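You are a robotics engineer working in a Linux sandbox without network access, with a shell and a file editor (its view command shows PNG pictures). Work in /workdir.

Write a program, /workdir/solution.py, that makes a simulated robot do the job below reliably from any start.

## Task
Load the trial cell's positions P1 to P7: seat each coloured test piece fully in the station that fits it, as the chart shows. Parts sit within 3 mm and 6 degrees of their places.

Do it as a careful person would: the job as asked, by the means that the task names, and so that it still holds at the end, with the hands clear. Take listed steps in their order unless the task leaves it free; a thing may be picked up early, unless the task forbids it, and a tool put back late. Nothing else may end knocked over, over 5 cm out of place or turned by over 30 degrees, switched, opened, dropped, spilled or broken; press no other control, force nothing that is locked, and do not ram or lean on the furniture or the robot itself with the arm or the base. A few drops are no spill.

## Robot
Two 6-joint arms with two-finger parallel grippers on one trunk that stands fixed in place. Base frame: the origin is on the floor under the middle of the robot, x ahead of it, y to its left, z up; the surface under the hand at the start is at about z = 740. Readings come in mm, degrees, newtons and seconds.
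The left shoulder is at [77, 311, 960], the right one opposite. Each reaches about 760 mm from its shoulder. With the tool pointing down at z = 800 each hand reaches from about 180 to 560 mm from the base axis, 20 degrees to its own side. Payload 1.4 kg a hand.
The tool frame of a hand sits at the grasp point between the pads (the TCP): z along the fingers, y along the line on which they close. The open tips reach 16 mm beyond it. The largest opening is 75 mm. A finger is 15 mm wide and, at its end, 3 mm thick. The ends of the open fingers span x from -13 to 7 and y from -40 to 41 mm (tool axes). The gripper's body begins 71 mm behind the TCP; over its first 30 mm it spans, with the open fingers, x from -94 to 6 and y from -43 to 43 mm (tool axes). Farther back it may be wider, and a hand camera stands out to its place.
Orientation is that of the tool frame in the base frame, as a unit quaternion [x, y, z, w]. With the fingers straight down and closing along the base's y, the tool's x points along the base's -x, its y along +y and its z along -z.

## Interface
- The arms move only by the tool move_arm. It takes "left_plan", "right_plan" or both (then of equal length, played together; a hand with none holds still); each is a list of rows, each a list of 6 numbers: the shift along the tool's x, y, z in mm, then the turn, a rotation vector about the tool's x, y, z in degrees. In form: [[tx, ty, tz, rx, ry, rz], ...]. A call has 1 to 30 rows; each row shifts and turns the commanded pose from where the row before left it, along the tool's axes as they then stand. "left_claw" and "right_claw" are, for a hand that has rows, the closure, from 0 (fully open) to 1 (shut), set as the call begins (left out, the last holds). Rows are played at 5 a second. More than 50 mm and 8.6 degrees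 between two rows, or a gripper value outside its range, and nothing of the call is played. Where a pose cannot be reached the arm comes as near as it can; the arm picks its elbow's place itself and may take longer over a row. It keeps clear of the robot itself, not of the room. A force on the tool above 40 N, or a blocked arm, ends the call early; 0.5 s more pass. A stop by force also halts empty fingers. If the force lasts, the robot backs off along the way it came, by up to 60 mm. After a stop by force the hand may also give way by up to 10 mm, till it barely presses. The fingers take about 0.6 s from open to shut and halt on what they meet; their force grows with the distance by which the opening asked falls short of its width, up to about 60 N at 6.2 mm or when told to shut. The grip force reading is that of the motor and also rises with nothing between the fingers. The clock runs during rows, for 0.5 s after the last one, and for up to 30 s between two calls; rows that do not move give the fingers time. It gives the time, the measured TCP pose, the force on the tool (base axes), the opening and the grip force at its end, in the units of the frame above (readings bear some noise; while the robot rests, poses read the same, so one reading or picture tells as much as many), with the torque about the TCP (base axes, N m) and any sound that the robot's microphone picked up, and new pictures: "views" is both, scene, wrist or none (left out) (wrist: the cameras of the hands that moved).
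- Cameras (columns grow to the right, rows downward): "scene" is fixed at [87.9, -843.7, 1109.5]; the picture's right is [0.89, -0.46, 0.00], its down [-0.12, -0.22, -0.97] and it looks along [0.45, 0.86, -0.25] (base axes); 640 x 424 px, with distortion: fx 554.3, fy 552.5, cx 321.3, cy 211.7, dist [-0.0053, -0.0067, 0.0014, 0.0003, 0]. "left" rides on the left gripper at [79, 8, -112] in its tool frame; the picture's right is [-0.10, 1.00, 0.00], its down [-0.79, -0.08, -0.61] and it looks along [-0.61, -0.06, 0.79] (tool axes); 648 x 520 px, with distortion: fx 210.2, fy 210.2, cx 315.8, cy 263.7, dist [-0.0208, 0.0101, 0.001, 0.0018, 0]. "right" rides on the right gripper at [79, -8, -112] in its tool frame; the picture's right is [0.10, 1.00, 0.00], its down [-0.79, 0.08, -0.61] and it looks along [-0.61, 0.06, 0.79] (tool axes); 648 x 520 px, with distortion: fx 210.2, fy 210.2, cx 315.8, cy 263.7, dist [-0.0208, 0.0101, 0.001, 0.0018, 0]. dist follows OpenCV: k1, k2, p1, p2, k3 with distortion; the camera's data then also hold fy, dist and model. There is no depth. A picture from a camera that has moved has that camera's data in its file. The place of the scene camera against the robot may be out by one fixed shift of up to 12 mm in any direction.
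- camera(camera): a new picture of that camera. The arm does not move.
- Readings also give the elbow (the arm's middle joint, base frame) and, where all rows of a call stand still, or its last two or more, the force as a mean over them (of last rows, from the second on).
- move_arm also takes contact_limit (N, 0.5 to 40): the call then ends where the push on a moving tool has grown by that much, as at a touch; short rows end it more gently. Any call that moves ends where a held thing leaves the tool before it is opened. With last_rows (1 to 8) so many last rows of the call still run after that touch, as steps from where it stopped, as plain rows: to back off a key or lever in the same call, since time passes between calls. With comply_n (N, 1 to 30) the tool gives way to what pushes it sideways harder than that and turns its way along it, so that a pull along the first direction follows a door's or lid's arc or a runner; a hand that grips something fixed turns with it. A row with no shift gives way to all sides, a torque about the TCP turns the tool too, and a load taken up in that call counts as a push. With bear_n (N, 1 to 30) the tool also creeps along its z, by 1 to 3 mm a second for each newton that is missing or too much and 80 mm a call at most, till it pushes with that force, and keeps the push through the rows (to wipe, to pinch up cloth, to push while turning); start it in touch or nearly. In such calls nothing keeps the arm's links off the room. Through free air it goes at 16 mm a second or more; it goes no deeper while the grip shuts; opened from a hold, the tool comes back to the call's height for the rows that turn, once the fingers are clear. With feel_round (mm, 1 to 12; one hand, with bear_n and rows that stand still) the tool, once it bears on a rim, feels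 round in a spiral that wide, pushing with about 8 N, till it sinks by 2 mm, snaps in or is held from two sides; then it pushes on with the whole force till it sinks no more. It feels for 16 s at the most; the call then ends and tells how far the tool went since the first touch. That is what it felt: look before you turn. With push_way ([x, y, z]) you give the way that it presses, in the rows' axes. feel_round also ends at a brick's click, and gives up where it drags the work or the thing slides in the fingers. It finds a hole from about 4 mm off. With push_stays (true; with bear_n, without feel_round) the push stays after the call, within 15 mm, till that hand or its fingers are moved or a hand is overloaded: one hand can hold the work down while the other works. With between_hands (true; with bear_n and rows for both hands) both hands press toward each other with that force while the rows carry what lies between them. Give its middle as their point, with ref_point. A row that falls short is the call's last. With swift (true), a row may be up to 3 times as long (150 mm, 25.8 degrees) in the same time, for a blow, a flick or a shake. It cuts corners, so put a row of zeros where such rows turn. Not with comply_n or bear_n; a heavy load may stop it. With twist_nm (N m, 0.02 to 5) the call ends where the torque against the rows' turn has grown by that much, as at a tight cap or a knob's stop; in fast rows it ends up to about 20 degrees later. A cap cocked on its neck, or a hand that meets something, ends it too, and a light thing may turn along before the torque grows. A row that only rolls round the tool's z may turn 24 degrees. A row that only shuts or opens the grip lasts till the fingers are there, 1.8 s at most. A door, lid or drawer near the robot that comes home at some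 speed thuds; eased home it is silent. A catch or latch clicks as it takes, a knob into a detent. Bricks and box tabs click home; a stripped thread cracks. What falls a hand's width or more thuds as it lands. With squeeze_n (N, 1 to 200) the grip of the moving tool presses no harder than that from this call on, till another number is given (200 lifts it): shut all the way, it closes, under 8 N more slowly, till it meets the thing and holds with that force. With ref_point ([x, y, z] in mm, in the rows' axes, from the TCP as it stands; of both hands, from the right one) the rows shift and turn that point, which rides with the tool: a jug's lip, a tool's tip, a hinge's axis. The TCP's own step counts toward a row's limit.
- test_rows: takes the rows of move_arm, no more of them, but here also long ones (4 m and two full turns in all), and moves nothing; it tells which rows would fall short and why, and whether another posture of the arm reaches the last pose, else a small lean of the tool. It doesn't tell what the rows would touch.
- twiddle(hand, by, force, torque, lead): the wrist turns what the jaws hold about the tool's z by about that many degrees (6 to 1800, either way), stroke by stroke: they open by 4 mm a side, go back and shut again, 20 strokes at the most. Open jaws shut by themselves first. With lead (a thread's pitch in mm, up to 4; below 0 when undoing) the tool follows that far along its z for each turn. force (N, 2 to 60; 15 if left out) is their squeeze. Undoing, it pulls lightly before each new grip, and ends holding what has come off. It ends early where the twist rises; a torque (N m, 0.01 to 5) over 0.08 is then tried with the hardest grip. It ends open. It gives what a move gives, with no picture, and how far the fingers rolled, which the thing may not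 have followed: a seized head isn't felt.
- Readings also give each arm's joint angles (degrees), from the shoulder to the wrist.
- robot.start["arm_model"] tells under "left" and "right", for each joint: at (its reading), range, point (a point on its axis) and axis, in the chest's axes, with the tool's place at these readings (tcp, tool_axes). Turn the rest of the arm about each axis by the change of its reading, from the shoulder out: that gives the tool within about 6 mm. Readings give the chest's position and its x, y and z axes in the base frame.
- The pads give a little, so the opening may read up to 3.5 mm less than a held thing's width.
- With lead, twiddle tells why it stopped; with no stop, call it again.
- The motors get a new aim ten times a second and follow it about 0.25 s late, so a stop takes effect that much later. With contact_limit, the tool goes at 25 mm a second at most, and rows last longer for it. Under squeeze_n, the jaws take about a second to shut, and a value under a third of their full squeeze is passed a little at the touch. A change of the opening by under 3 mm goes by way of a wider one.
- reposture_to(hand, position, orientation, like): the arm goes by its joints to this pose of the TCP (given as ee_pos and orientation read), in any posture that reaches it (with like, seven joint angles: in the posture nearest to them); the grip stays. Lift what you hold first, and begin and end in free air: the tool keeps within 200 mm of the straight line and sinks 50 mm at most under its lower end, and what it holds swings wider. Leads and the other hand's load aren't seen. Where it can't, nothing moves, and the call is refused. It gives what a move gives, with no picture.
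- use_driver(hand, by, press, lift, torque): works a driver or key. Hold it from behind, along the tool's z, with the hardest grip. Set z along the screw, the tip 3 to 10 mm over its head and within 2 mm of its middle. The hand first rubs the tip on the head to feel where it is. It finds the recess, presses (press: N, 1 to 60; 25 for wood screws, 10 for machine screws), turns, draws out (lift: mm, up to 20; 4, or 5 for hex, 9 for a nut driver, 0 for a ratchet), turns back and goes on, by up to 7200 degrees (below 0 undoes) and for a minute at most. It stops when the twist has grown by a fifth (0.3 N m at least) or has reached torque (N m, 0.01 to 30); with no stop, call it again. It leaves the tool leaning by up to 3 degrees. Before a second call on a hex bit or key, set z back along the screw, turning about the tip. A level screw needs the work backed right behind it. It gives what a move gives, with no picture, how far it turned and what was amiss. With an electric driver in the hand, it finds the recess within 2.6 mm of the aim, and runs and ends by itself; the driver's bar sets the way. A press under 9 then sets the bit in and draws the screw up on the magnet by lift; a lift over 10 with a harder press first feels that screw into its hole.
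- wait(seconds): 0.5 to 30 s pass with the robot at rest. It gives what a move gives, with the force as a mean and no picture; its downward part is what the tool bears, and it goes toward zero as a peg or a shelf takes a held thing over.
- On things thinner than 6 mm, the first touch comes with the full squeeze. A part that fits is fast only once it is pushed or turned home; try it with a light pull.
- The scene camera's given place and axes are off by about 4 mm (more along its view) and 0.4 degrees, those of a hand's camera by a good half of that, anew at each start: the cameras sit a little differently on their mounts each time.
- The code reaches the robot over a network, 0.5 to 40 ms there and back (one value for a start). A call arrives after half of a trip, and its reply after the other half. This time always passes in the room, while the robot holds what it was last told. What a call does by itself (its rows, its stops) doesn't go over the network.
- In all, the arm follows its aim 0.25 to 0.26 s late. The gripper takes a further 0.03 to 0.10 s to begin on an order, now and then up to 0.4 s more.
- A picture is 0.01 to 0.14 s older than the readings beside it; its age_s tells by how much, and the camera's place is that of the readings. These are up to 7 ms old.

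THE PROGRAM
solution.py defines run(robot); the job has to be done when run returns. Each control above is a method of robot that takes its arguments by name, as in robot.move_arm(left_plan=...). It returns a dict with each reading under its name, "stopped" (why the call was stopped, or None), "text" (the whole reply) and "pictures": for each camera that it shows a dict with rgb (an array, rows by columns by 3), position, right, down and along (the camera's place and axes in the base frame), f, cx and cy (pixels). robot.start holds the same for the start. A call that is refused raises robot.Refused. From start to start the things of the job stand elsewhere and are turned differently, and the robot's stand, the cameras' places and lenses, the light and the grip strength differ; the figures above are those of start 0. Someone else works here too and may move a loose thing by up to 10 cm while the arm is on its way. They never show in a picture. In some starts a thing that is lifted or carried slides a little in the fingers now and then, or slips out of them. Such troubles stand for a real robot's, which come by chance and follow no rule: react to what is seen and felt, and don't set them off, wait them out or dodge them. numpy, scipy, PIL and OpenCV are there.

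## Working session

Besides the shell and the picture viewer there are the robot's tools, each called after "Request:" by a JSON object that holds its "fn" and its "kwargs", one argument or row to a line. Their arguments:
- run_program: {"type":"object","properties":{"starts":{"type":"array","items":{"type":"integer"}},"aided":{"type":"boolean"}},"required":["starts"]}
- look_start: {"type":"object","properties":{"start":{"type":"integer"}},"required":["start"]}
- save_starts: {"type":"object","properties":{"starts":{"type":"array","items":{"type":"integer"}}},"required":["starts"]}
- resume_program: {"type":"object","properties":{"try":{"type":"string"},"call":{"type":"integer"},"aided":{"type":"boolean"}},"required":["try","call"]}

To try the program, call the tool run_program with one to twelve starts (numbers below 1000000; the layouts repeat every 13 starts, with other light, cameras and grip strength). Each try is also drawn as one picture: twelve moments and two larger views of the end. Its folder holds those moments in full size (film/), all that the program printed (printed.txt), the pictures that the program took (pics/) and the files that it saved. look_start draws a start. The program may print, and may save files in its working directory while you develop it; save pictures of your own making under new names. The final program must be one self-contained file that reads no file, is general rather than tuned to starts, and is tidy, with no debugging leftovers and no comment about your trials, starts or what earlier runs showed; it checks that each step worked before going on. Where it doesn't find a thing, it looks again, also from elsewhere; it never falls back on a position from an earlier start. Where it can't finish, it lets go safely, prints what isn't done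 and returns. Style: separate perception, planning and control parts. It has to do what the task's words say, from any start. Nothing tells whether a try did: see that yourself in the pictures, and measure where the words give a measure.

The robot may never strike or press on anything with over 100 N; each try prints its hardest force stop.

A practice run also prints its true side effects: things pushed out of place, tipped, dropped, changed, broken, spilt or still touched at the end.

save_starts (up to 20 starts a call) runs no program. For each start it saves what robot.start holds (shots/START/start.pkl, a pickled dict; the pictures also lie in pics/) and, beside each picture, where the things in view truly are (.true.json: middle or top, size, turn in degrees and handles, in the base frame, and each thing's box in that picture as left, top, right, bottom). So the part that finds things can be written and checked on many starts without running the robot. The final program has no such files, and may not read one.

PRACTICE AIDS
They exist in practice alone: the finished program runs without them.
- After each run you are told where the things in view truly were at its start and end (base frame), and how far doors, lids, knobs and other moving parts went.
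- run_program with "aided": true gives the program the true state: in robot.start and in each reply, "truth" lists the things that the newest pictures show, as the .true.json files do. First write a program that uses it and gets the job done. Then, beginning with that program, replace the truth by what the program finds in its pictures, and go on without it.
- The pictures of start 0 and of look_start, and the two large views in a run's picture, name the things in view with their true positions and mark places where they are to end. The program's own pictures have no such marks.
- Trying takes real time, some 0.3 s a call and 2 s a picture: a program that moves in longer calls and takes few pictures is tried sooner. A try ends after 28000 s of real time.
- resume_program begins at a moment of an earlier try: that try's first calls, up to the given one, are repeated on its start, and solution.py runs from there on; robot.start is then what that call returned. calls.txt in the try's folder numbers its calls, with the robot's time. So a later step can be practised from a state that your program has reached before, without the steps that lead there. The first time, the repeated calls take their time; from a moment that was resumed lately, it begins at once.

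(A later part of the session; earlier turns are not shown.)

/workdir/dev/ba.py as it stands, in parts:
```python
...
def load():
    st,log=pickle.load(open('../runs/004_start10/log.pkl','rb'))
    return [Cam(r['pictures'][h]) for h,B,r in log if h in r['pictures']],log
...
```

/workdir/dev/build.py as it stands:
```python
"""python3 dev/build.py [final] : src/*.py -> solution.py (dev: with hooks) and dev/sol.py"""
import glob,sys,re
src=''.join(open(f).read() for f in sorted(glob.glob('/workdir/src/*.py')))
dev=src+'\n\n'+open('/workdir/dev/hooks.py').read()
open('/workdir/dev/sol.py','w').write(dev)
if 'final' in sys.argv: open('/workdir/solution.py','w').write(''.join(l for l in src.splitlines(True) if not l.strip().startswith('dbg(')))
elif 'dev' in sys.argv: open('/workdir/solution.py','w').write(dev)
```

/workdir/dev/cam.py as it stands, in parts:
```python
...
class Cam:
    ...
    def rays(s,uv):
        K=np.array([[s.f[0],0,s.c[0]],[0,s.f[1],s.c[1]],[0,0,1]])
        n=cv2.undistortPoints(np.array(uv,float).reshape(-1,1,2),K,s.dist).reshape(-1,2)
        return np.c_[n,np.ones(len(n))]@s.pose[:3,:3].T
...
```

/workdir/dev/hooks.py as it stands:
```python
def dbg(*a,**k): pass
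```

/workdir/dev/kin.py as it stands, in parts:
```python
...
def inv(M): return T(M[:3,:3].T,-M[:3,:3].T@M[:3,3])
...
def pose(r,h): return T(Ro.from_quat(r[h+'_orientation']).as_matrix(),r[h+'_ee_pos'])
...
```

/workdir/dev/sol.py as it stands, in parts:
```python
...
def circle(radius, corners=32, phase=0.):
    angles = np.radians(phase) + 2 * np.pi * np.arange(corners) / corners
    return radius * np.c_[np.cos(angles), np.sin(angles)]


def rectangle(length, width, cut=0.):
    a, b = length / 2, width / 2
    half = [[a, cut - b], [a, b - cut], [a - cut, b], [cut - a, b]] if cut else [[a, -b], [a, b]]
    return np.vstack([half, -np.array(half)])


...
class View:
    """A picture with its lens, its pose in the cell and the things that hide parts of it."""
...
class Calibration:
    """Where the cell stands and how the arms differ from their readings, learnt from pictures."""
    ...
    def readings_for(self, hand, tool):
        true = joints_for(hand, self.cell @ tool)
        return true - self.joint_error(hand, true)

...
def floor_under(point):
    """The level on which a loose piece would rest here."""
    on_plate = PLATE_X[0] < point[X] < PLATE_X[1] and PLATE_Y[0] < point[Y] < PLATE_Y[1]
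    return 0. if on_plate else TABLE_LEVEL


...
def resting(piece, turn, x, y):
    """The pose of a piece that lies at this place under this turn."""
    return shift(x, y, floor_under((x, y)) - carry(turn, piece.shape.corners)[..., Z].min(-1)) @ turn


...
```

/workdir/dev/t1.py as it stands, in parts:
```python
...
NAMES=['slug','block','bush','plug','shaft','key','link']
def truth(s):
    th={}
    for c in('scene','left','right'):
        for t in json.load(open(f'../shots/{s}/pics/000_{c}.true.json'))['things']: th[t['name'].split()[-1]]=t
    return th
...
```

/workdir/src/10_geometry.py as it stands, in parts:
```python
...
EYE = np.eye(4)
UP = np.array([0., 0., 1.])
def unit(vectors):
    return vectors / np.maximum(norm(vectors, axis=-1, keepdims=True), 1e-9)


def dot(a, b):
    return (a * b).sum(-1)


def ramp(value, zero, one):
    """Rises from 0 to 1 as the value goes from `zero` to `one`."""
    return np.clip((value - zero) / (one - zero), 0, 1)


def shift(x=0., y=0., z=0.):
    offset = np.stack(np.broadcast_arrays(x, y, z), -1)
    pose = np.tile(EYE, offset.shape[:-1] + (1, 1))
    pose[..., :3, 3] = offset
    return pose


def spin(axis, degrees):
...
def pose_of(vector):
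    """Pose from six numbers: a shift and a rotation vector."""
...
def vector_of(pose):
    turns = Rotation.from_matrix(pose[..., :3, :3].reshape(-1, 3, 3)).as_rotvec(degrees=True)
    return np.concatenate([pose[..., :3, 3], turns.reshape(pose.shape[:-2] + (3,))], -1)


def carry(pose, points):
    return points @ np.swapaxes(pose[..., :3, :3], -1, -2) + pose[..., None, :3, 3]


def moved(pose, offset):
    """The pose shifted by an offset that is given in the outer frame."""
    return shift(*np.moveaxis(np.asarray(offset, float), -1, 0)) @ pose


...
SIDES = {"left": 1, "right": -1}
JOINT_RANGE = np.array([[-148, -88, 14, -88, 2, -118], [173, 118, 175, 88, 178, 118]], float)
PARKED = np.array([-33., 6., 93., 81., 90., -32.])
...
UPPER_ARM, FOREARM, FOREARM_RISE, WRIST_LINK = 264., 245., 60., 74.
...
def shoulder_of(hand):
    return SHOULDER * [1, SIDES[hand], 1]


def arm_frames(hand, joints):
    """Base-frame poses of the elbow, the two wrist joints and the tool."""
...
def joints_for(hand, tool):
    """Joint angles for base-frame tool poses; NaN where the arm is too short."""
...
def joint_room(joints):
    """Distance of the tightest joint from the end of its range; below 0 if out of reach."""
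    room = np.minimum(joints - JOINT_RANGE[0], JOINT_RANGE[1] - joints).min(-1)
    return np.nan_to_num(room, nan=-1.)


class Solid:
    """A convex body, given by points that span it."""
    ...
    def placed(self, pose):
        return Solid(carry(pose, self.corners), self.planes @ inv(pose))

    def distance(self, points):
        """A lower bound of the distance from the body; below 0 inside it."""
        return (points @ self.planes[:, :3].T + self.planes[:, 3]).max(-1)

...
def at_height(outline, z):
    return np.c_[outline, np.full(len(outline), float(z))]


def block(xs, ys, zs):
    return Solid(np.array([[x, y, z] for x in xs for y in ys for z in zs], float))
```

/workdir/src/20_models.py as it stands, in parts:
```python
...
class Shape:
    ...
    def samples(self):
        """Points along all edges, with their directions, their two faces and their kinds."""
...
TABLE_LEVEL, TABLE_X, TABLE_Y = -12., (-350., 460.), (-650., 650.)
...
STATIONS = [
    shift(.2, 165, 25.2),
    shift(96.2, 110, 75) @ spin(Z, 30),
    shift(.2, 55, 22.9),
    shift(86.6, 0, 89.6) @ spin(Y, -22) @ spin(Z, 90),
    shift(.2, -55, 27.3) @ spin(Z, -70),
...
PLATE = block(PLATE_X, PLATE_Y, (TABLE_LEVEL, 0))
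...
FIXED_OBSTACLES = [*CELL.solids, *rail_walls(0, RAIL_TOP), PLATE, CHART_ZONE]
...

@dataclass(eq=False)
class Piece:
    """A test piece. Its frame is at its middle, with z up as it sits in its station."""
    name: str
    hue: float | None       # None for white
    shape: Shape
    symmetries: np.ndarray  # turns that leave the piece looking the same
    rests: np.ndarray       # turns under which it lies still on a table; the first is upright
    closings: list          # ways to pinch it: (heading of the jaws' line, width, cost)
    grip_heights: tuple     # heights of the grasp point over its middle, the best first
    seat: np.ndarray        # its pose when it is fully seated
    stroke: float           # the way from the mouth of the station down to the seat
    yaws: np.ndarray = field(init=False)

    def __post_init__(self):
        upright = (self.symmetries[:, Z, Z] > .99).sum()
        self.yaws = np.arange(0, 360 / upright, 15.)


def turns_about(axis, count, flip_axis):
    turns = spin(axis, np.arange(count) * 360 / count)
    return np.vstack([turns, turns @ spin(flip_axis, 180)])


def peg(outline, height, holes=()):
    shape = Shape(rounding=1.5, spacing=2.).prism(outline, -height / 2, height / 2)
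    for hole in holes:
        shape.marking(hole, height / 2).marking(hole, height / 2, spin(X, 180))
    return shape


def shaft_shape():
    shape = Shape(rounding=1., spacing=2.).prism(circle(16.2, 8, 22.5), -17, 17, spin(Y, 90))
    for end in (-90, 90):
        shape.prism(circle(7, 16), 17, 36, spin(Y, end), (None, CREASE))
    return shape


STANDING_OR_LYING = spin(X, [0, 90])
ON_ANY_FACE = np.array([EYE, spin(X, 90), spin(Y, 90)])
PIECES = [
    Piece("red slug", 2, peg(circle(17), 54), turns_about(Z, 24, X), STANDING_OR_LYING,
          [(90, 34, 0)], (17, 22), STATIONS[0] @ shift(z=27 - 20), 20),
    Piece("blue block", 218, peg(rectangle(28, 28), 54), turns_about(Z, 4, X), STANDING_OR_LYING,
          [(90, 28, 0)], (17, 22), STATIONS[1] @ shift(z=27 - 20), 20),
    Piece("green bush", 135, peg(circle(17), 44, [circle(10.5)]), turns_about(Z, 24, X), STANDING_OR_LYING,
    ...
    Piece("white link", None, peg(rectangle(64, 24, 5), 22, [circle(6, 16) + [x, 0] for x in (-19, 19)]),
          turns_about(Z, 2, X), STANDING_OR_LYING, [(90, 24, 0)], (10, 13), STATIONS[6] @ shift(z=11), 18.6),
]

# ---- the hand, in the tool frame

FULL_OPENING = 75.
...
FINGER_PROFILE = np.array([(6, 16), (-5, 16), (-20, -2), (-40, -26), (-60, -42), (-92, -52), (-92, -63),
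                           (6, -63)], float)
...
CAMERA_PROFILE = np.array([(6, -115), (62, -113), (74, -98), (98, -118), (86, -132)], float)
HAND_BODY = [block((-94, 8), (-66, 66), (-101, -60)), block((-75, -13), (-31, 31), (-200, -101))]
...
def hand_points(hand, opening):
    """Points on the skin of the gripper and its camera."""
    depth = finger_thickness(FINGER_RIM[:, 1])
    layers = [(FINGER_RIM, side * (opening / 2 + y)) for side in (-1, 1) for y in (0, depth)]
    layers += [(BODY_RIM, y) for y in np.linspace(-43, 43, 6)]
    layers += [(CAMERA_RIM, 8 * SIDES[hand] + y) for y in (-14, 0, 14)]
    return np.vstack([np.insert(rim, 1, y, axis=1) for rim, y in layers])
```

View /workdir/v/g.png

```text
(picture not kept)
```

```bash
cd /workdir/dev; python3 - <<'E'
import pickle,numpy as np
from cam import *
C={s:Cam(pickle.load(open(f'../shots/{s}/start.pkl','rb'))['pictures']['scene']) for s in (13,30,26)}
def tri(obs):
    A=0;b=0
    for s,uv in obs.items():
        d=C[s].rays(np.array(uv)/1.3)[0];d/=np.linalg.norm(d);P=np.eye(3)-np.outer(d,d);A=A+P;b=b+P@C[s].pose[:3,3]
    return np.linalg.solve(A,b).round()
print(tri({13:(368,385),30:(421,466),26:(243,510)}),tri({13:(441,351),30:(471,351),26:(368,459)}),tri({13:(153,303),30:(6,303)}),tri({13:(368,408),30:(418,483),26:(245,525)}))
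E
```

```text
[ -83. -421.  860.] [ 157. -425.  867.] [-79. 438. 865.] [ -88. -420.  809.]
```

```bash
cd /workdir/src; python3 - <<'E'
p='/workdir/src/20_models.py';s=open(p).read()
s=s.replace('''turns_about(Z, 2, X), STANDING_OR_LYING, [(90, 24, 0)], (10, 13), STATIONS[6] @ shift(z=11), 18.6),''','''turns_about(Z, 2, X), STANDING_OR_LYING, [(90, 24, 0), (0, 64, 5)], (10, 13),
          STATIONS[6] @ shift(z=11), 18.6),''')
s=s.replace('# ---- the hand, in the tool frame','# ---- the robot; its hand is given in the tool frame')
s+='''

def around(points, size):
    """The solid that wraps cubes of this half size at the points."""
    return Solid((np.asarray(points)[:, None] + block(*[(-size, size)] * 3).corners).reshape(-1, 3))


STAND = [block((-85, 160), (-432, 432), (808, 868)), block((-40, 40), (-40, 40), (868, 1600)),
         *(block((10, 110), (y - 50, y + 50), (868, 1020)) for y in (-300, 300))]


def arm_solids(hand, joints):
    """Rough base-frame bodies of an arm: upper arm, forearm, wrist, gripper and camera."""
    elbow, bend, wrist, tool = arm_frames(hand, joints)
    knuckle = carry(elbow, np.array([[0., 0., 0.], [0., 0., FOREARM_RISE]]))
    motors = carry(wrist, np.array([[0., 0., 0.], [0., 0., 65.], [70., 0., 0.]]))
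    gripper = [[x, y, z] for y in (-50, 50) for x, z in FINGER_PROFILE[[0, 1, 5]]]
    gripper = np.vstack([gripper, HAND_BODY[0].corners])
    camera = np.vstack([np.insert(CAMERA_PROFILE, 1, y, axis=1) for y in (-22, 22)])
    return [around([shoulder_of(hand), elbow[:3, 3]], 38), around([*knuckle, bend[:3, 3]], 38),
            around([bend[:3, 3], *motors], 34), Solid(carry(tool, gripper)), Solid(carry(tool, camera))]
'''
open(p,'w').write(s)
p='/workdir/src/10_geometry.py';s=open(p).read()
s=s.replace('[-148, -88, 14,','[-148, -88, 22,');open(p,'w').write(s)
E
cat > 40_planning.py <<'E'


# ======================================================================================== planning

HOVER = 55.             # height over a grasp from which a hand comes down
MOUTH_GAP = 8.          # gap over a station's mouth at which a piece is lined up
JAW_ROOM = 24.          # how much wider than a piece the jaws open
LEAST_CLEARANCE, TRAVEL_CLEARANCE = 2.5, 25.
REGRIP_COST = 4.
TOOL_DOWN = spin(Y, 180)


@dataclass
class Grips:
    """Ways to hold a piece: tool poses in the piece's frame, with their widths and costs."""
    poses: np.ndarray
    widths: np.ndarray
    costs: np.ndarray


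def grips_of(piece):
    grips = [(spin(Z, heading - 90) @ shift(z=height) @ spin(Y, -lean) @ TOOL_DOWN @ shift(2, 0, -short),
              width, cost + ((lean - 10) / 32) ** 2 + .5 * rank + (short / 5) ** 1.3)
             for heading, width, cost in piece.closings for lean in range(-65, 71, 5)
             for rank, height in enumerate(piece.grip_heights) for short in (0, 5, 10, 14)]
    return Grips(*(np.array(column) for column in zip(*grips)))


def opening_for(width):
    return min(FULL_OPENING, width + JAW_ROOM)


def way_out(tool, upward):
    """The direction nearest to `upward` in which open jaws slide off a piece without touching it."""
    closing = tool[..., :3, Y]
    return unit(upward - dot(upward, closing)[..., None] * closing)


def clearance_cost(clearance):
    return np.where(clearance < LEAST_CLEARANCE, np.inf, (np.maximum(14 - clearance, 0) / 6) ** 2)


class Site:
    """What it costs one hand to hold a piece at one pose, for each grip.

    The costs begin as lower bounds; `check` makes one of them exact."""

    def __init__(self, planner, hand, piece, pose, grips, rise=HOVER, upward=UP):
        self.planner, self.hand, self.piece, self.grips = planner, hand, piece, grips
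        self.pose, self.rise, self.upward = pose, rise, upward
        self.options = pose @ piece.symmetries @ grips.poses[:, None]
        self.rough = np.full(self.options.shape[:2], np.inf)
        self.floor = np.full(self.options.shape[:2], -np.inf)
        for width in np.unique(grips.widths):
            chosen = (grips.widths == width)[:, None] & (self.options[..., Z, Z] < -.25)
            outermost = hand_points(hand, opening_for(width))
            outermost = outermost[ConvexHull(outermost).vertices]
            heights = self.options[chosen][:, Z, :3] @ outermost.T + self.options[chosen][:, Z, 3:]
            self.floor[chosen] = heights.min(1) - floor_under(pose[:3, 3])
        possible = self.floor >= LEAST_CLEARANCE
        self.rough[possible] = planner.posture_cost(hand, self.options[possible])
        self.costs = (self.rough + clearance_cost(self.floor)).min(1)
        self.tools = {}

    def check(self, grip):
        if grip in self.tools:
            return
        order = np.argsort(self.rough[grip] + clearance_cost(self.floor[grip]))[:12]
        order = order[np.isfinite(self.rough[grip, order])]
        tools = self.options[grip, order]
        lines = moved(tools, np.linspace(0, self.rise, 5)[:, None, None] * way_out(tools, self.upward))
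        room = self.planner.clearance(self.hand, lines, opening_for(self.grips.widths[grip]), self.piece)
        posture = np.maximum(self.rough[grip, order], self.planner.posture_cost(self.hand, lines[-1]))
        costs = posture + clearance_cost(np.minimum(room.min(0), self.floor[grip, order]))
        self.costs[grip], self.tools[grip] = costs.min(), tools[costs.argmin()]


def cheapest_grip(*sites):
    """The grip that costs least at all these sites together: (cost, grip)."""
    while True:
        totals = sites[0].grips.costs + sum(site.costs for site in sites)
        grip = int(totals.argmin())
        if np.isinf(totals[grip]) or all(grip in site.tools for site in sites):
            return totals[grip], grip
        for site in sites:
            if np.isfinite(sum(other.costs[grip] for other in sites)):
                site.check(grip)


@dataclass
class Transfer:
    """One pick and place: to the piece's station, or to a pose on the table if a goal is given."""
    hand: str
    grip: np.ndarray
    width: float
    tool: np.ndarray
    goal: np.ndarray | None
    cost: float


class Planner:
    """Chooses grips, viewpoints and paths from what is known of the cell, the pieces and the arms."""

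    def __init__(self, calibration, places):
        self.calibration, self.places = calibration, places
        self.hands = list(SIDES)
        self.grips = {piece: grips_of(piece) for piece in PIECES}

    # ---- costs

    def posture_cost(self, hand, tools):
        joints = self.calibration.readings_for(hand, tools)
        room = joint_room(joints)
        twisted = np.nan_to_num(((joints[..., 4] - 90) / 70) ** 2 + (joints[..., 5] / 150) ** 2)
        return np.where(room < 5, np.inf, (np.maximum(22 - room, 0) / 10) ** 2 + twisted)

    def obstacles(self, hand, without):
        """Solids to keep off, each with an extra margin."""
        to_cell = inv(self.calibration.cell)
        other = next(name for name in SIDES if name != hand)
        robot = [(solid.placed(to_cell), 6) for solid in (*STAND, *arm_solids(other, PARKED))]
        loose = [(solid, 3) for solid in solids_of(self.places, without)]
        return [(solid, 0) for solid in FIXED_OBSTACLES] + robot + loose

    def clearance(self, hand, tools, opening, piece=None, held=None, enough=14.):
        """The least distance of the hand and wrist from everything but the piece, which they may hold."""
        skin = hand_points(hand, opening)
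        if held is not None:
            skin = np.vstack([skin, carry(held, piece.shape.samples[0][::6])])
        joints = np.nan_to_num(joints_for(hand, self.calibration.cell @ tools))
        _, bend, wrist, _ = (inv(self.calibration.cell) @ frame for frame in arm_frames(hand, joints))
        motors = np.array([[0., 0., 0.], [0., 0., 65.], [50., 0., 0.]])
        points = np.concatenate([carry(tools, skin), carry(wrist, motors), bend[..., None, :3, 3]], -2)
        radii = np.r_[np.where(skin[:, Z] < -45, 3, 0), 40, 38, 34, 45]
        gaps = np.minimum(points[..., Z] - TABLE_LEVEL - radii, enough)
        low, high = points - (radii + enough + 6)[:, None], points + (radii + enough + 6)[:, None]
        lowest, highest = low.reshape(-1, 3).min(0), high.reshape(-1, 3).max(0)
        for solid, margin in self.obstacles(hand, piece):
            if (lowest < solid.high).all() and (highest > solid.low).all():
                near = np.nonzero((low < solid.high).all(-1) & (high > solid.low).all(-1))
                gaps[near] = np.minimum(gaps[near], solid.distance(points[near]) - radii[near[-1]] - margin)
        return gaps.min(-1)

    # ---- picking and placing

    def station_site(self, hand, piece, grips):
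        return Site(self, hand, piece, piece.seat, grips, piece.stroke + 30, piece.seat[:3, Z])

    def free_spots(self, piece, hands, count):
        """Free places on the table that these hands reach with ease, the handiest first."""
        spots = np.stack(np.meshgrid(np.arange(-260., 110, 40), np.arange(-520., 521, 40)), -1).reshape(-1, 2)
        points = at_height(spots, TABLE_LEVEL + 5)
        gaps = np.min([solid.distance(points) for solid in (PLATE, *solids_of(self.places, piece))], 0)
        in_base = carry(self.calibration.cell, points)
        under_stand = STAND[0].distance(at_height(in_base[:, :2], STAND[0].middle[Z]))
        costs = sum(((norm((in_base - shoulder_of(hand))[:, :2], axis=1) - 400) / 100) ** 2 for hand in hands)
        costs = costs + 4 * ramp(gaps, 130, 60) + norm(spots - piece.seat[:2, 3], axis=1) / 300
        costs[(gaps < 60) | (under_stand < 110)] = np.inf
        return [spots[k] for k in np.argsort(costs)[:count] if np.isfinite(costs[k])]

    def table_poses(self, piece, hands, rests):
        for spot in self.free_spots(piece, hands, 5):
            for rest in rests:
                for yaw in piece.yaws[::2] if rest[Z, Z] > .9 else range(0, 180, 30):
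                    yield resting(piece, spin(Z, yaw) @ rest, *spot)

    def plan_transfer(self, piece, hands=None):
        """The next pick and place that brings a loose piece toward its station, or None."""
        grips, hands = self.grips[piece], hands or self.hands
        sources = {hand: Site(self, hand, piece, self.places[piece], grips) for hand in hands}
        stations = {hand: self.station_site(hand, piece, grips) for hand in self.hands}
        best = Transfer("", EYE, 0, EYE, None, np.inf)

        def consider(source, target, goal, further=0.):
            nonlocal best
            cost, grip = cheapest_grip(source, target)
            if cost + further < best.cost:
                best = Transfer(source.hand, grips.poses[grip], grips.widths[grip], source.tools[grip], goal,
                                cost + further)

        for hand in hands:
            consider(sources[hand], stations[hand], None)
        pairs = [(cheapest_grip(sources[first])[0] + cheapest_grip(stations[second])[0] + REGRIP_COST, first, second)
                 for first in hands for second in self.hands]
        for least, first, second in sorted(pairs):
            for goal in self.table_poses(piece, (first, second), piece.rests[:1]):
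                if least + 1.5 >= best.cost:
                    break
                middle = {hand: Site(self, hand, piece, goal, grips) for hand in {first, second}}
                further = cheapest_grip(middle[second], stations[second])[0] + REGRIP_COST
                if further < best.cost:
                    consider(sources[first], middle[first], goal, further)
        if np.isinf(best.cost):
            return self.plan_shift(piece, hands)
        return best

    def plan_shift(self, piece, hands=None):
        """A pick and place that brings a piece to any handy spot of the table, or None."""
        grips = self.grips[piece]
        for rests in (piece.rests[:1], piece.rests[1:]):
            for hand in hands or self.hands:
                source = Site(self, hand, piece, self.places[piece], grips)
                if np.isinf(cheapest_grip(source)[0]):
                    continue
                for goal in self.table_poses(piece, (hand,), rests):
                    cost, grip = cheapest_grip(source, Site(self, hand, piece, goal, grips))
                    if np.isfinite(cost):
                        return Transfer(hand, grips.poses[grip], grips.widths[grip], source.tools[grip], goal, cost)
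        return None

    def plan_placing(self, hand, piece, held, width, goal):
        """Of the poses that are as good as the goal, the best for the piece as it is really held."""
        grips = Grips(inv(held)[None], np.array([width]), np.zeros(1))
        site = self.station_site(hand, piece, grips) if goal is None else Site(self, hand, piece, goal, grips)
        cost, grip = cheapest_grip(site)
        return site.tools[grip] @ held if np.isfinite(cost) else None

    # ---- looking

    def viewpoint(self, hand, target, distance, turn=0., lean=20.):
        """A free tool pose that points at the target from about this distance, or None."""
        x, y = (carry(self.calibration.cell, np.array([target], float))[0] - shoulder_of(hand))[:2]
        heading = np.degrees(np.arctan2(y, x)) - vector_of(self.calibration.cell)[5]
        turns, leans, extras = (axis.ravel() for axis in np.meshgrid(
            np.arange(-75, 76, 15), np.arange(-30, 71, 10), np.array([0, 40, 80, 140, 220])))
        tools = shift(*target) @ spin(Z, heading + turns) @ spin(Y, -leans) @ TOOL_DOWN @ shift(z=-distance - extras)
        costs = self.posture_cost(hand, tools) + ((turns - turn) / 25) ** 2 + ((leans - lean) / 25) ** 2 + extras / 50
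        for batch in np.array_split(np.argsort(costs)[:120], 8):
            room = self.clearance(hand, tools[batch], FULL_OPENING, enough=60)
            good = batch[np.isfinite(costs[batch]) & (room > min(50, distance / 3))]
            if len(good):
                return tools[good[0]]
        return None

    # ---- paths

    def line(self, hand, start, end, step=8.):
        """Joint readings along a straight line between two tool poses."""
        change = vector_of(inv(start) @ end)
        count = int(max(norm(change[:3]) / step, norm(change[3:]) / 2)) + 1
        parts = np.arange(count + 1)[:, None] / count
        return self.calibration.readings_for(hand, start @ pose_of(parts * change))

    def exits(self, hand, joints):
        """Paths that lead straight up from a posture, from none to a long one."""
        tool = self.calibration.tool(hand, joints)
        paths = [joints[None]]
        for height in (25, 50, 80, 120, 170):
            path = self.line(hand, tool, moved(tool, UP * height), 15.)
            if joint_room(path).min() < min(3, joint_room(joints) - 1):
                break
            paths.append(path)
        return paths

    def route(self, hand, start, end, opening, piece=None, held=None, margin=TRAVEL_CLEARANCE):
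        """A joint path between two postures: straight up, across in free air, and straight down."""
        def clearance(path):
            return self.clearance(hand, self.calibration.tool(hand, path), opening, piece if held is not None else None,
                                  held, margin)

        def usable(paths):
            rooms = clearance(np.array([path[-1] for path in paths]))
            return [path for path, room in zip(paths, rooms) if room >= min(margin, rooms.max())]

        ups, downs = usable(self.exits(hand, start)), usable(self.exits(hand, end))
        choices = sorted((len(up) + len(down) + 8 * tuck, i, j, tuck) for i, up in enumerate(ups)
                         for j, down in enumerate(downs) for tuck in (0, .3, .6, 1))
        best, best_room = None, -np.inf
        for _, i, j, tuck in choices:
            a, b = ups[i][-1], downs[j][-1]
            bend = tuck * (PARKED - (a + b) / 2) * [0, 1, 1, 1, 1, 0]
            parts = np.linspace(0, 1, int((np.abs(b - a) + 2 * np.abs(bend)).max() / 3) + 2)[:, None]
            across = a + parts * (b - a) + 4 * parts * (1 - parts) * bend
            rooms = clearance(across)
            if rooms.min() > best_room:
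                best, best_room = np.vstack([ups[i][:-1], across, downs[j][-2::-1]]), rooms.min()
            if rooms.min() >= min(margin, rooms[0], rooms[-1]) - .1:
                break
        return best


def solids_of(places, without=None):
    return [solid.placed(pose) for piece, pose in places.items() if piece is not without
            for solid in piece.shape.solids]
E
cd ../dev; python3 build.py; cat > t2.py <<'E'
from t1 import *
import functools
def layout(s):
    V={}
    for k in (0,17): V.update(pickle.load(open(f't1_{k}.pkl','rb')))
    Fs=[]
    for t in (s,s+13,s+26):
        if t in V and V[t]['scene'][1]>.6:
            d=pickle.load(open(f'../shots/{t}/start.pkl','rb'));Fs.append(vector_of(View(d['pictures']['scene'],1).given@inv(V[t]['scene'][0])))
    f=np.mean(Fs,0);F=shift(f[0],f[1],752)@spin(Z,f[5]);th=truth(s)
    return F,{p:inv(F)@shift(*th[n]['centre'])@spin(Z,th[n]['yaw']) for p,n in zip(PIECES,NAMES)}
def lean(M): return np.degrees(np.arccos(-M[2,2]))
if __name__=='__main__':
  for s in range(int(sys.argv[1]),int(sys.argv[2])):
    F,places=layout(s);pl=Planner(Calibration(F),places);line=f'{s}:'
    for p in PIECES:
        line+=f' | {p.name.split()[-1]}'
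        for k in range(3):
            t0=time.time();tr=pl.plan_transfer(p)
            if tr is None: line+=' NONE';break
            line+=f' {tr.hand[0].upper()}{lean(tr.tool):.0f}° w{tr.width:.0f} c{tr.cost:.1f}'+(f' {time.time()-t0:.0f}s' if time.time()-t0>1.5 else '')
            if tr.goal is None: break
            line+=f' >{tr.goal[:2,3]}';places[p]=tr.goal
        places[p]=p.seat
    print(line,flush=True)
E
export OPENBLAS_NUM_THREADS=1; (python3 t2.py 0 7 > /tmp/a.txt 2>&1 & python3 t2.py 7 13 > /tmp/b.txt 2>&1; wait); cat /tmp/a.txt /tmp/b.txt
```

```text
0: | slug L15° w34 c0.7 | block R65° w28 c6.5 | bush R40° w34 c1.0 | plug L25° w26 c0.8 | shaft L10° w30 c4.4 | key L45° w16 c12.3 >[-220.    0.] R55° w44 c4.5 | link R15° w24 c2.0
1: | slug L30° w34 c1.1 | block R60° w28 c17.0 >[-260.    0.] L65° w28 c10.3 | bush R40° w34 c1.0 | plug L45° w26 c1.9 | shaft L30° w30 c5.1 | key NONE | link R30° w24 c3.3
2: | slug L15° w34 c0.7 | block R45° w28 c1.9 | bush R15° w34 c0.3 | plug L35° w26 c1.2 | shaft L25° w30 c5.0 | key L40° w16 c9.1 5s >[-180.   80.] R30° w44 c3.7 | link R25° w64 c7.5
3: | slug L25° w34 c1.0 | block R15° w28 c10.2 >[-260. -160.] L65° w28 c6.1 | bush L45° w34 c1.3 | plug L35° w26 c1.1 | shaft L10° w30 c5.3 | key L10° w16 c14.2 >[-260.   40.] R65° w44 c10.2 | link R35° w24 c3.0
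4: | slug R5° w34 c0.6 | block R10° w28 c0.6 | bush R5° w34 c0.3 | plug R35° w26 c1.2 | shaft R40° w30 c3.9 | key R15° w44 c3.1 | link R20° w24 c3.0
5: | slug L30° w34 c1.2 | block R55° w28 c4.4 | bush R30° w34 c0.6 | plug L20° w26 c0.6 | shaft L30° w30 c3.1 | key L55° w44 c4.0 | link R10° w24 c2.0
6: | slug L15° w34 c0.7 | block NONE | bush R40° w34 c1.2 | plug L25° w26 c1.0 | shaft L10° w30 c4.4 | key L60° w44 c7.2 | link R25° w24 c2.5
7: | slug L15° w34 c0.7 | block R45° w28 c2.1 | bush R35° w34 c0.8 | plug L30° w26 c1.0 | shaft L25° w30 c5.1 | key L35° w44 c11.6 >[-220.   80.] R30° w44 c3.6 | link R5° w24 c1.8
8: | slug L20° w34 c0.8 | block R60° w28 c3.3 | bush R30° w34 c0.6 | plug R35° w26 c1.2 | shaft L20° w30 c4.7 | key L15° w16 c8.7 >[-220.   40.] R55° w44 c4.5 | link R15° w24 c2.1
9: | slug L10° w34 c0.7 | block R50° w28 c2.2 | bush R20° w34 c0.3 | plug L45° w26 c4.4 | shaft R0° w30 c5.5 2s | key R55° w44 c4.2 | link R35° w24 c3.1
10: | slug L10° w34 c0.8 | block NONE | bush R25° w34 c0.6 | plug L20° w26 c0.6 | shaft L30° w30 c2.7 | key L55° w44 c4.3 | link R5° w24 c2.1
11: | slug L5° w34 c0.6 | block R10° w28 c5.7 >[-220. -160.] L35° w28 c1.6 | bush L50° w34 c1.6 | plug L10° w26 c0.5 | shaft L15° w30 c2.0 | key L35° w44 c4.2 | link R15° w24 c2.1
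12: | slug L10° w34 c0.6 | block R65° w28 c6.5 | bush R35° w34 c0.8 | plug L15° w26 c0.6 | shaft L25° w30 c2.4 | key L55° w44 c4.5 | link R10° w24 c2.1
```

```bash
cd /workdir/src; python3 - <<'E'
p='/workdir/src/20_models.py';s=open(p).read()
a=s.index('STANDING_OR_LYING =');b=s.index('# ---- the robot')
s=s[:a]+'''def across_corners(diagonal, width, skews):
    """Makeshift pinches on two opposite corners, for a piece whose faces cannot be reached."""
    return [Pinch(diagonal + skew, width * np.cos(np.radians(skew)), 5 + abs(skew) / 5, 12.) for skew in skews]


STANDING_OR_LYING = spin(X, [0, 90])
ON_ANY_FACE = np.array([EYE, spin(X, 90), spin(Y, 90)])
PIECES = [
    Piece("red slug", 2, peg(circle(17), 54), turns_about(Z, 24, X), STANDING_OR_LYING,
          [Pinch(90, 34)], (17, 22), STATIONS[0] @ shift(z=27 - 20), 20),
    Piece("blue block", 218, peg(rectangle(28, 28), 54), turns_about(Z, 4, X), STANDING_OR_LYING,
          [Pinch(90, 28), *across_corners(45, 38.5, (0, -15, 15))], (17, 22), STATIONS[1] @ shift(z=27 - 20), 20),
    Piece("green bush", 135, peg(circle(17), 44, [circle(10.5)]), turns_about(Z, 24, X), STANDING_OR_LYING,
          [Pinch(90, 34)], (8, 15), STATIONS[2] @ shift(z=22), 32.6),
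    Piece("yellow plug", 45, peg(circle(15, 6), 56), turns_about(Z, 6, X), STANDING_OR_LYING,
          [Pinch(90, 26), *across_corners(0, 29.5, (0,))], (18, 23), STATIONS[3] @ shift(z=28 - 20), 20),
    Piece("orange shaft", 21, shaft_shape(), turns_about(X, 8, Z), EYE[None],
          [Pinch(90, 30)], (5, 9), STATIONS[4] @ shift(z=7), 13.9),
    Piece("purple key", 273, peg(rectangle(44, 16), 48), turns_about(Z, 2, X), ON_ANY_FACE,
          [Pinch(90, 16), Pinch(0, 44, .3), *across_corners(20, 46, (0, 15)), *across_corners(-20, 46, (0, -15))],
          (15, 20), STATIONS[5] @ shift(z=24 - 20), 20),
    Piece("white link", None, peg(rectangle(64, 24, 5), 22, [circle(6, 16) + [x, 0] for x in (-19, 19)]),
          turns_about(Z, 2, X), STANDING_OR_LYING, [Pinch(90, 24), Pinch(0, 64, 9, 11.)], (10, 13),
          STATIONS[6] @ shift(z=11), 18.6),
]


'''+s[b:]
s=s.replace('''@dataclass(eq=False)
class Piece:''','''@dataclass
class Pinch:
    """A way to take a piece between the jaws."""
    heading: float          # of the line on which the jaws close
    width: float
    cost: float = 0.
    room: float = 24.       # how much wider than the piece the jaws open


@dataclass(eq=False)
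class Piece:''')
s=s.replace("    closings: list          # ways to pinch it: (heading of the jaws' line, width, cost)\n","    pinches: list\n")
open(p,'w').write(s)
p='/workdir/src/40_planning.py';s=open(p).read()
s=s.replace("JAW_ROOM = 24.          # how much wider than a piece the jaws open\n","")
a=s.index('@dataclass\nclass Grips');b=s.index('def way_out')
s=s[:a]+'''@dataclass
class Grips:
    """Ways to hold a piece: tool poses in the piece's frame, with their widths, openings and costs."""
    poses: np.ndarray
    widths: np.ndarray
    openings: np.ndarray
    costs: np.ndarray


def grips_of(piece):
    grips = [(spin(Z, pinch.heading - 90) @ shift(z=height) @ spin(Y, -lean) @ TOOL_DOWN @ shift(2, 0, -short),
              pinch.width, pinch.width + pinch.room,
              pinch.cost + ((lean - 10) / 32) ** 2 + .5 * rank + (short / 5) ** 1.3)
             for pinch in piece.pinches for lean in range(-65, 71, 5)
             for rank, height in enumerate(piece.grip_heights) for short in (0, 5, 10, 14)]
    return Grips(*(np.array(column) for column in zip(*grips)))


'''+s[b:]
s=s.replace('''        for width in np.unique(grips.widths):
            chosen = (grips.widths == width)[:, None] & (self.options[..., Z, Z] < -.25)
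            outermost = hand_points(hand, opening_for(width))
''','''        for opening in np.unique(grips.openings):
            chosen = (grips.openings == opening)[:, None] & (self.options[..., Z, Z] < -.25)
            outermost = hand_points(hand, opening)
''')
s=s.replace("opening_for(self.grips.widths[grip])","self.grips.openings[grip]")
s=s.replace('''    width: float
    tool: np.ndarray
    goal: np.ndarray | None
    cost: float
''','''    width: float
    opening: float
    tool: np.ndarray
    goal: np.ndarray | None
    cost: float


def transfer_between(source, target, goal, further=0.):
    cost, grip = cheapest_grip(source, target)
    if np.isinf(cost):
        return None
    grips = source.grips
    return Transfer(source.hand, grips.poses[grip], grips.widths[grip], grips.openings[grip], source.tools[grip],
                    goal, cost + further)
''')
a=s.index('    def plan_transfer');b=s.index('    # ---- looking')
s=s[:a]+'''    def plan_transfer(self, piece, hands=None):
        """The next pick and place that brings a loose piece toward its station, or None."""
        grips, hands = self.grips[piece], hands or self.hands
        sources = {hand: Site(self, hand, piece, self.places[piece], grips) for hand in hands}
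        stations = {hand: self.station_site(hand, piece, grips) for hand in self.hands}
        plans = [transfer_between(sources[hand], stations[hand], None) for hand in hands]

        def least_cost():
            return min((plan.cost for plan in plans if plan), default=np.inf)

        relays = [(cheapest_grip(sources[first])[0] + cheapest_grip(stations[second])[0], first, second)
                  for first in hands for second in self.hands]
        for bound, first, second in sorted(relays):
            for goal in self.table_poses(piece, (first, second), piece.rests[:1]):
                if bound + REGRIP_COST + 2 >= least_cost():
                    break
                middle = {hand: Site(self, hand, piece, goal, grips) for hand in {first, second}}
                further = cheapest_grip(middle[second], stations[second])[0] + REGRIP_COST
                if further < least_cost():
                    plans.append(transfer_between(sources[first], middle[first], goal, further))
        return min(filter(None, plans), key=lambda plan: plan.cost, default=None) or self.plan_shift(piece, hands)

    def plan_shift(self, piece, hands=None):
        """A pick and place that brings a piece to any handy spot of the table, or None."""
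        grips = self.grips[piece]
        sources = [Site(self, hand, piece, self.places[piece], grips) for hand in hands or self.hands]
        sources = sorted((site for site in sources if np.isfinite(cheapest_grip(site)[0])), key=cheapest_grip)
        for rests in (piece.rests[:1], piece.rests[1:]):
            for source in sources:
                for goal in self.table_poses(piece, (source.hand,), rests):
                    plan = transfer_between(source, Site(self, source.hand, piece, goal, grips), goal)
                    if plan:
                        return plan
        return None

    def plan_placing(self, hand, piece, held, opening, goal):
        """Of the poses that are as good as the goal, the best for the piece as it is really held."""
        grips = Grips(inv(held)[None], np.zeros(1), np.array([opening]), np.zeros(1))
        site = self.station_site(hand, piece, grips) if goal is None else Site(self, hand, piece, goal, grips)
        cost, grip = cheapest_grip(site)
        return site.tools[grip] @ held if np.isfinite(cost) else None

'''+s[b:]
open(p,'w').write(s)
E
cd ../dev; python3 build.py; export OPENBLAS_NUM_THREADS=1; (python3 t2.py 0 7 > /tmp/a.txt 2>&1 & python3 t2.py 7 13 > /tmp/b.txt 2>&1; wait); cat /tmp/a.txt /tmp/b.txt | sed -E 's/\| (slug|bush|plug|shaft)[^|]*//g'
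```

```text
0: | block R65° w28 c6.5 | key L45° w16 c12.3 >[-220.    0.] R55° w44 c4.5 | link R15° w24 c2.0
1: | block R60° w28 c14.8 >[-220.   80.] L60° w38 c8.1 | key L60° w44 c23.9 >[-260.   40.] R55° w44 c5.0 | link R30° w24 c3.3
2: | block R45° w28 c1.9 | key L30° w16 c10.3 7s >[-220.   40.] R30° w44 c4.0 | link R25° w64 c11.5
3: | block R15° w28 c10.2 >[-260. -160.] L65° w28 c6.1 | key L10° w16 c14.2 2s >[-260.   40.] R65° w44 c10.2 | link R35° w24 c3.0
4: | block R10° w28 c0.6 | key R15° w44 c3.1 | link R20° w24 c3.0
5: | block R55° w28 c4.4 | key L55° w44 c4.0 | link R10° w24 c2.0
6: | block R55° w38 c14.4 >[-220.  -80.] L55° w28 c3.3 | key L60° w44 c7.2 | link R25° w24 c2.5
7: | block R45° w28 c2.1 | key L35° w44 c11.6 >[-220.   80.] R30° w44 c3.6 | link R5° w24 c1.8
8: | block R60° w28 c3.3 | key L15° w16 c8.7 >[-220.   40.] R55° w44 c4.5 | link R15° w24 c2.1
9: | block R50° w28 c2.2 | key R55° w44 c4.2 | link R35° w24 c3.1
10: | block NONE | key L55° w44 c4.3 | link R5° w24 c2.1
11: | block R10° w28 c5.7 >[-220. -160.] L35° w28 c1.6 | key L35° w44 c4.2 | link R15° w24 c2.1
12: | block R65° w28 c6.5 | key L55° w44 c4.5 | link R10° w24 c2.1
```

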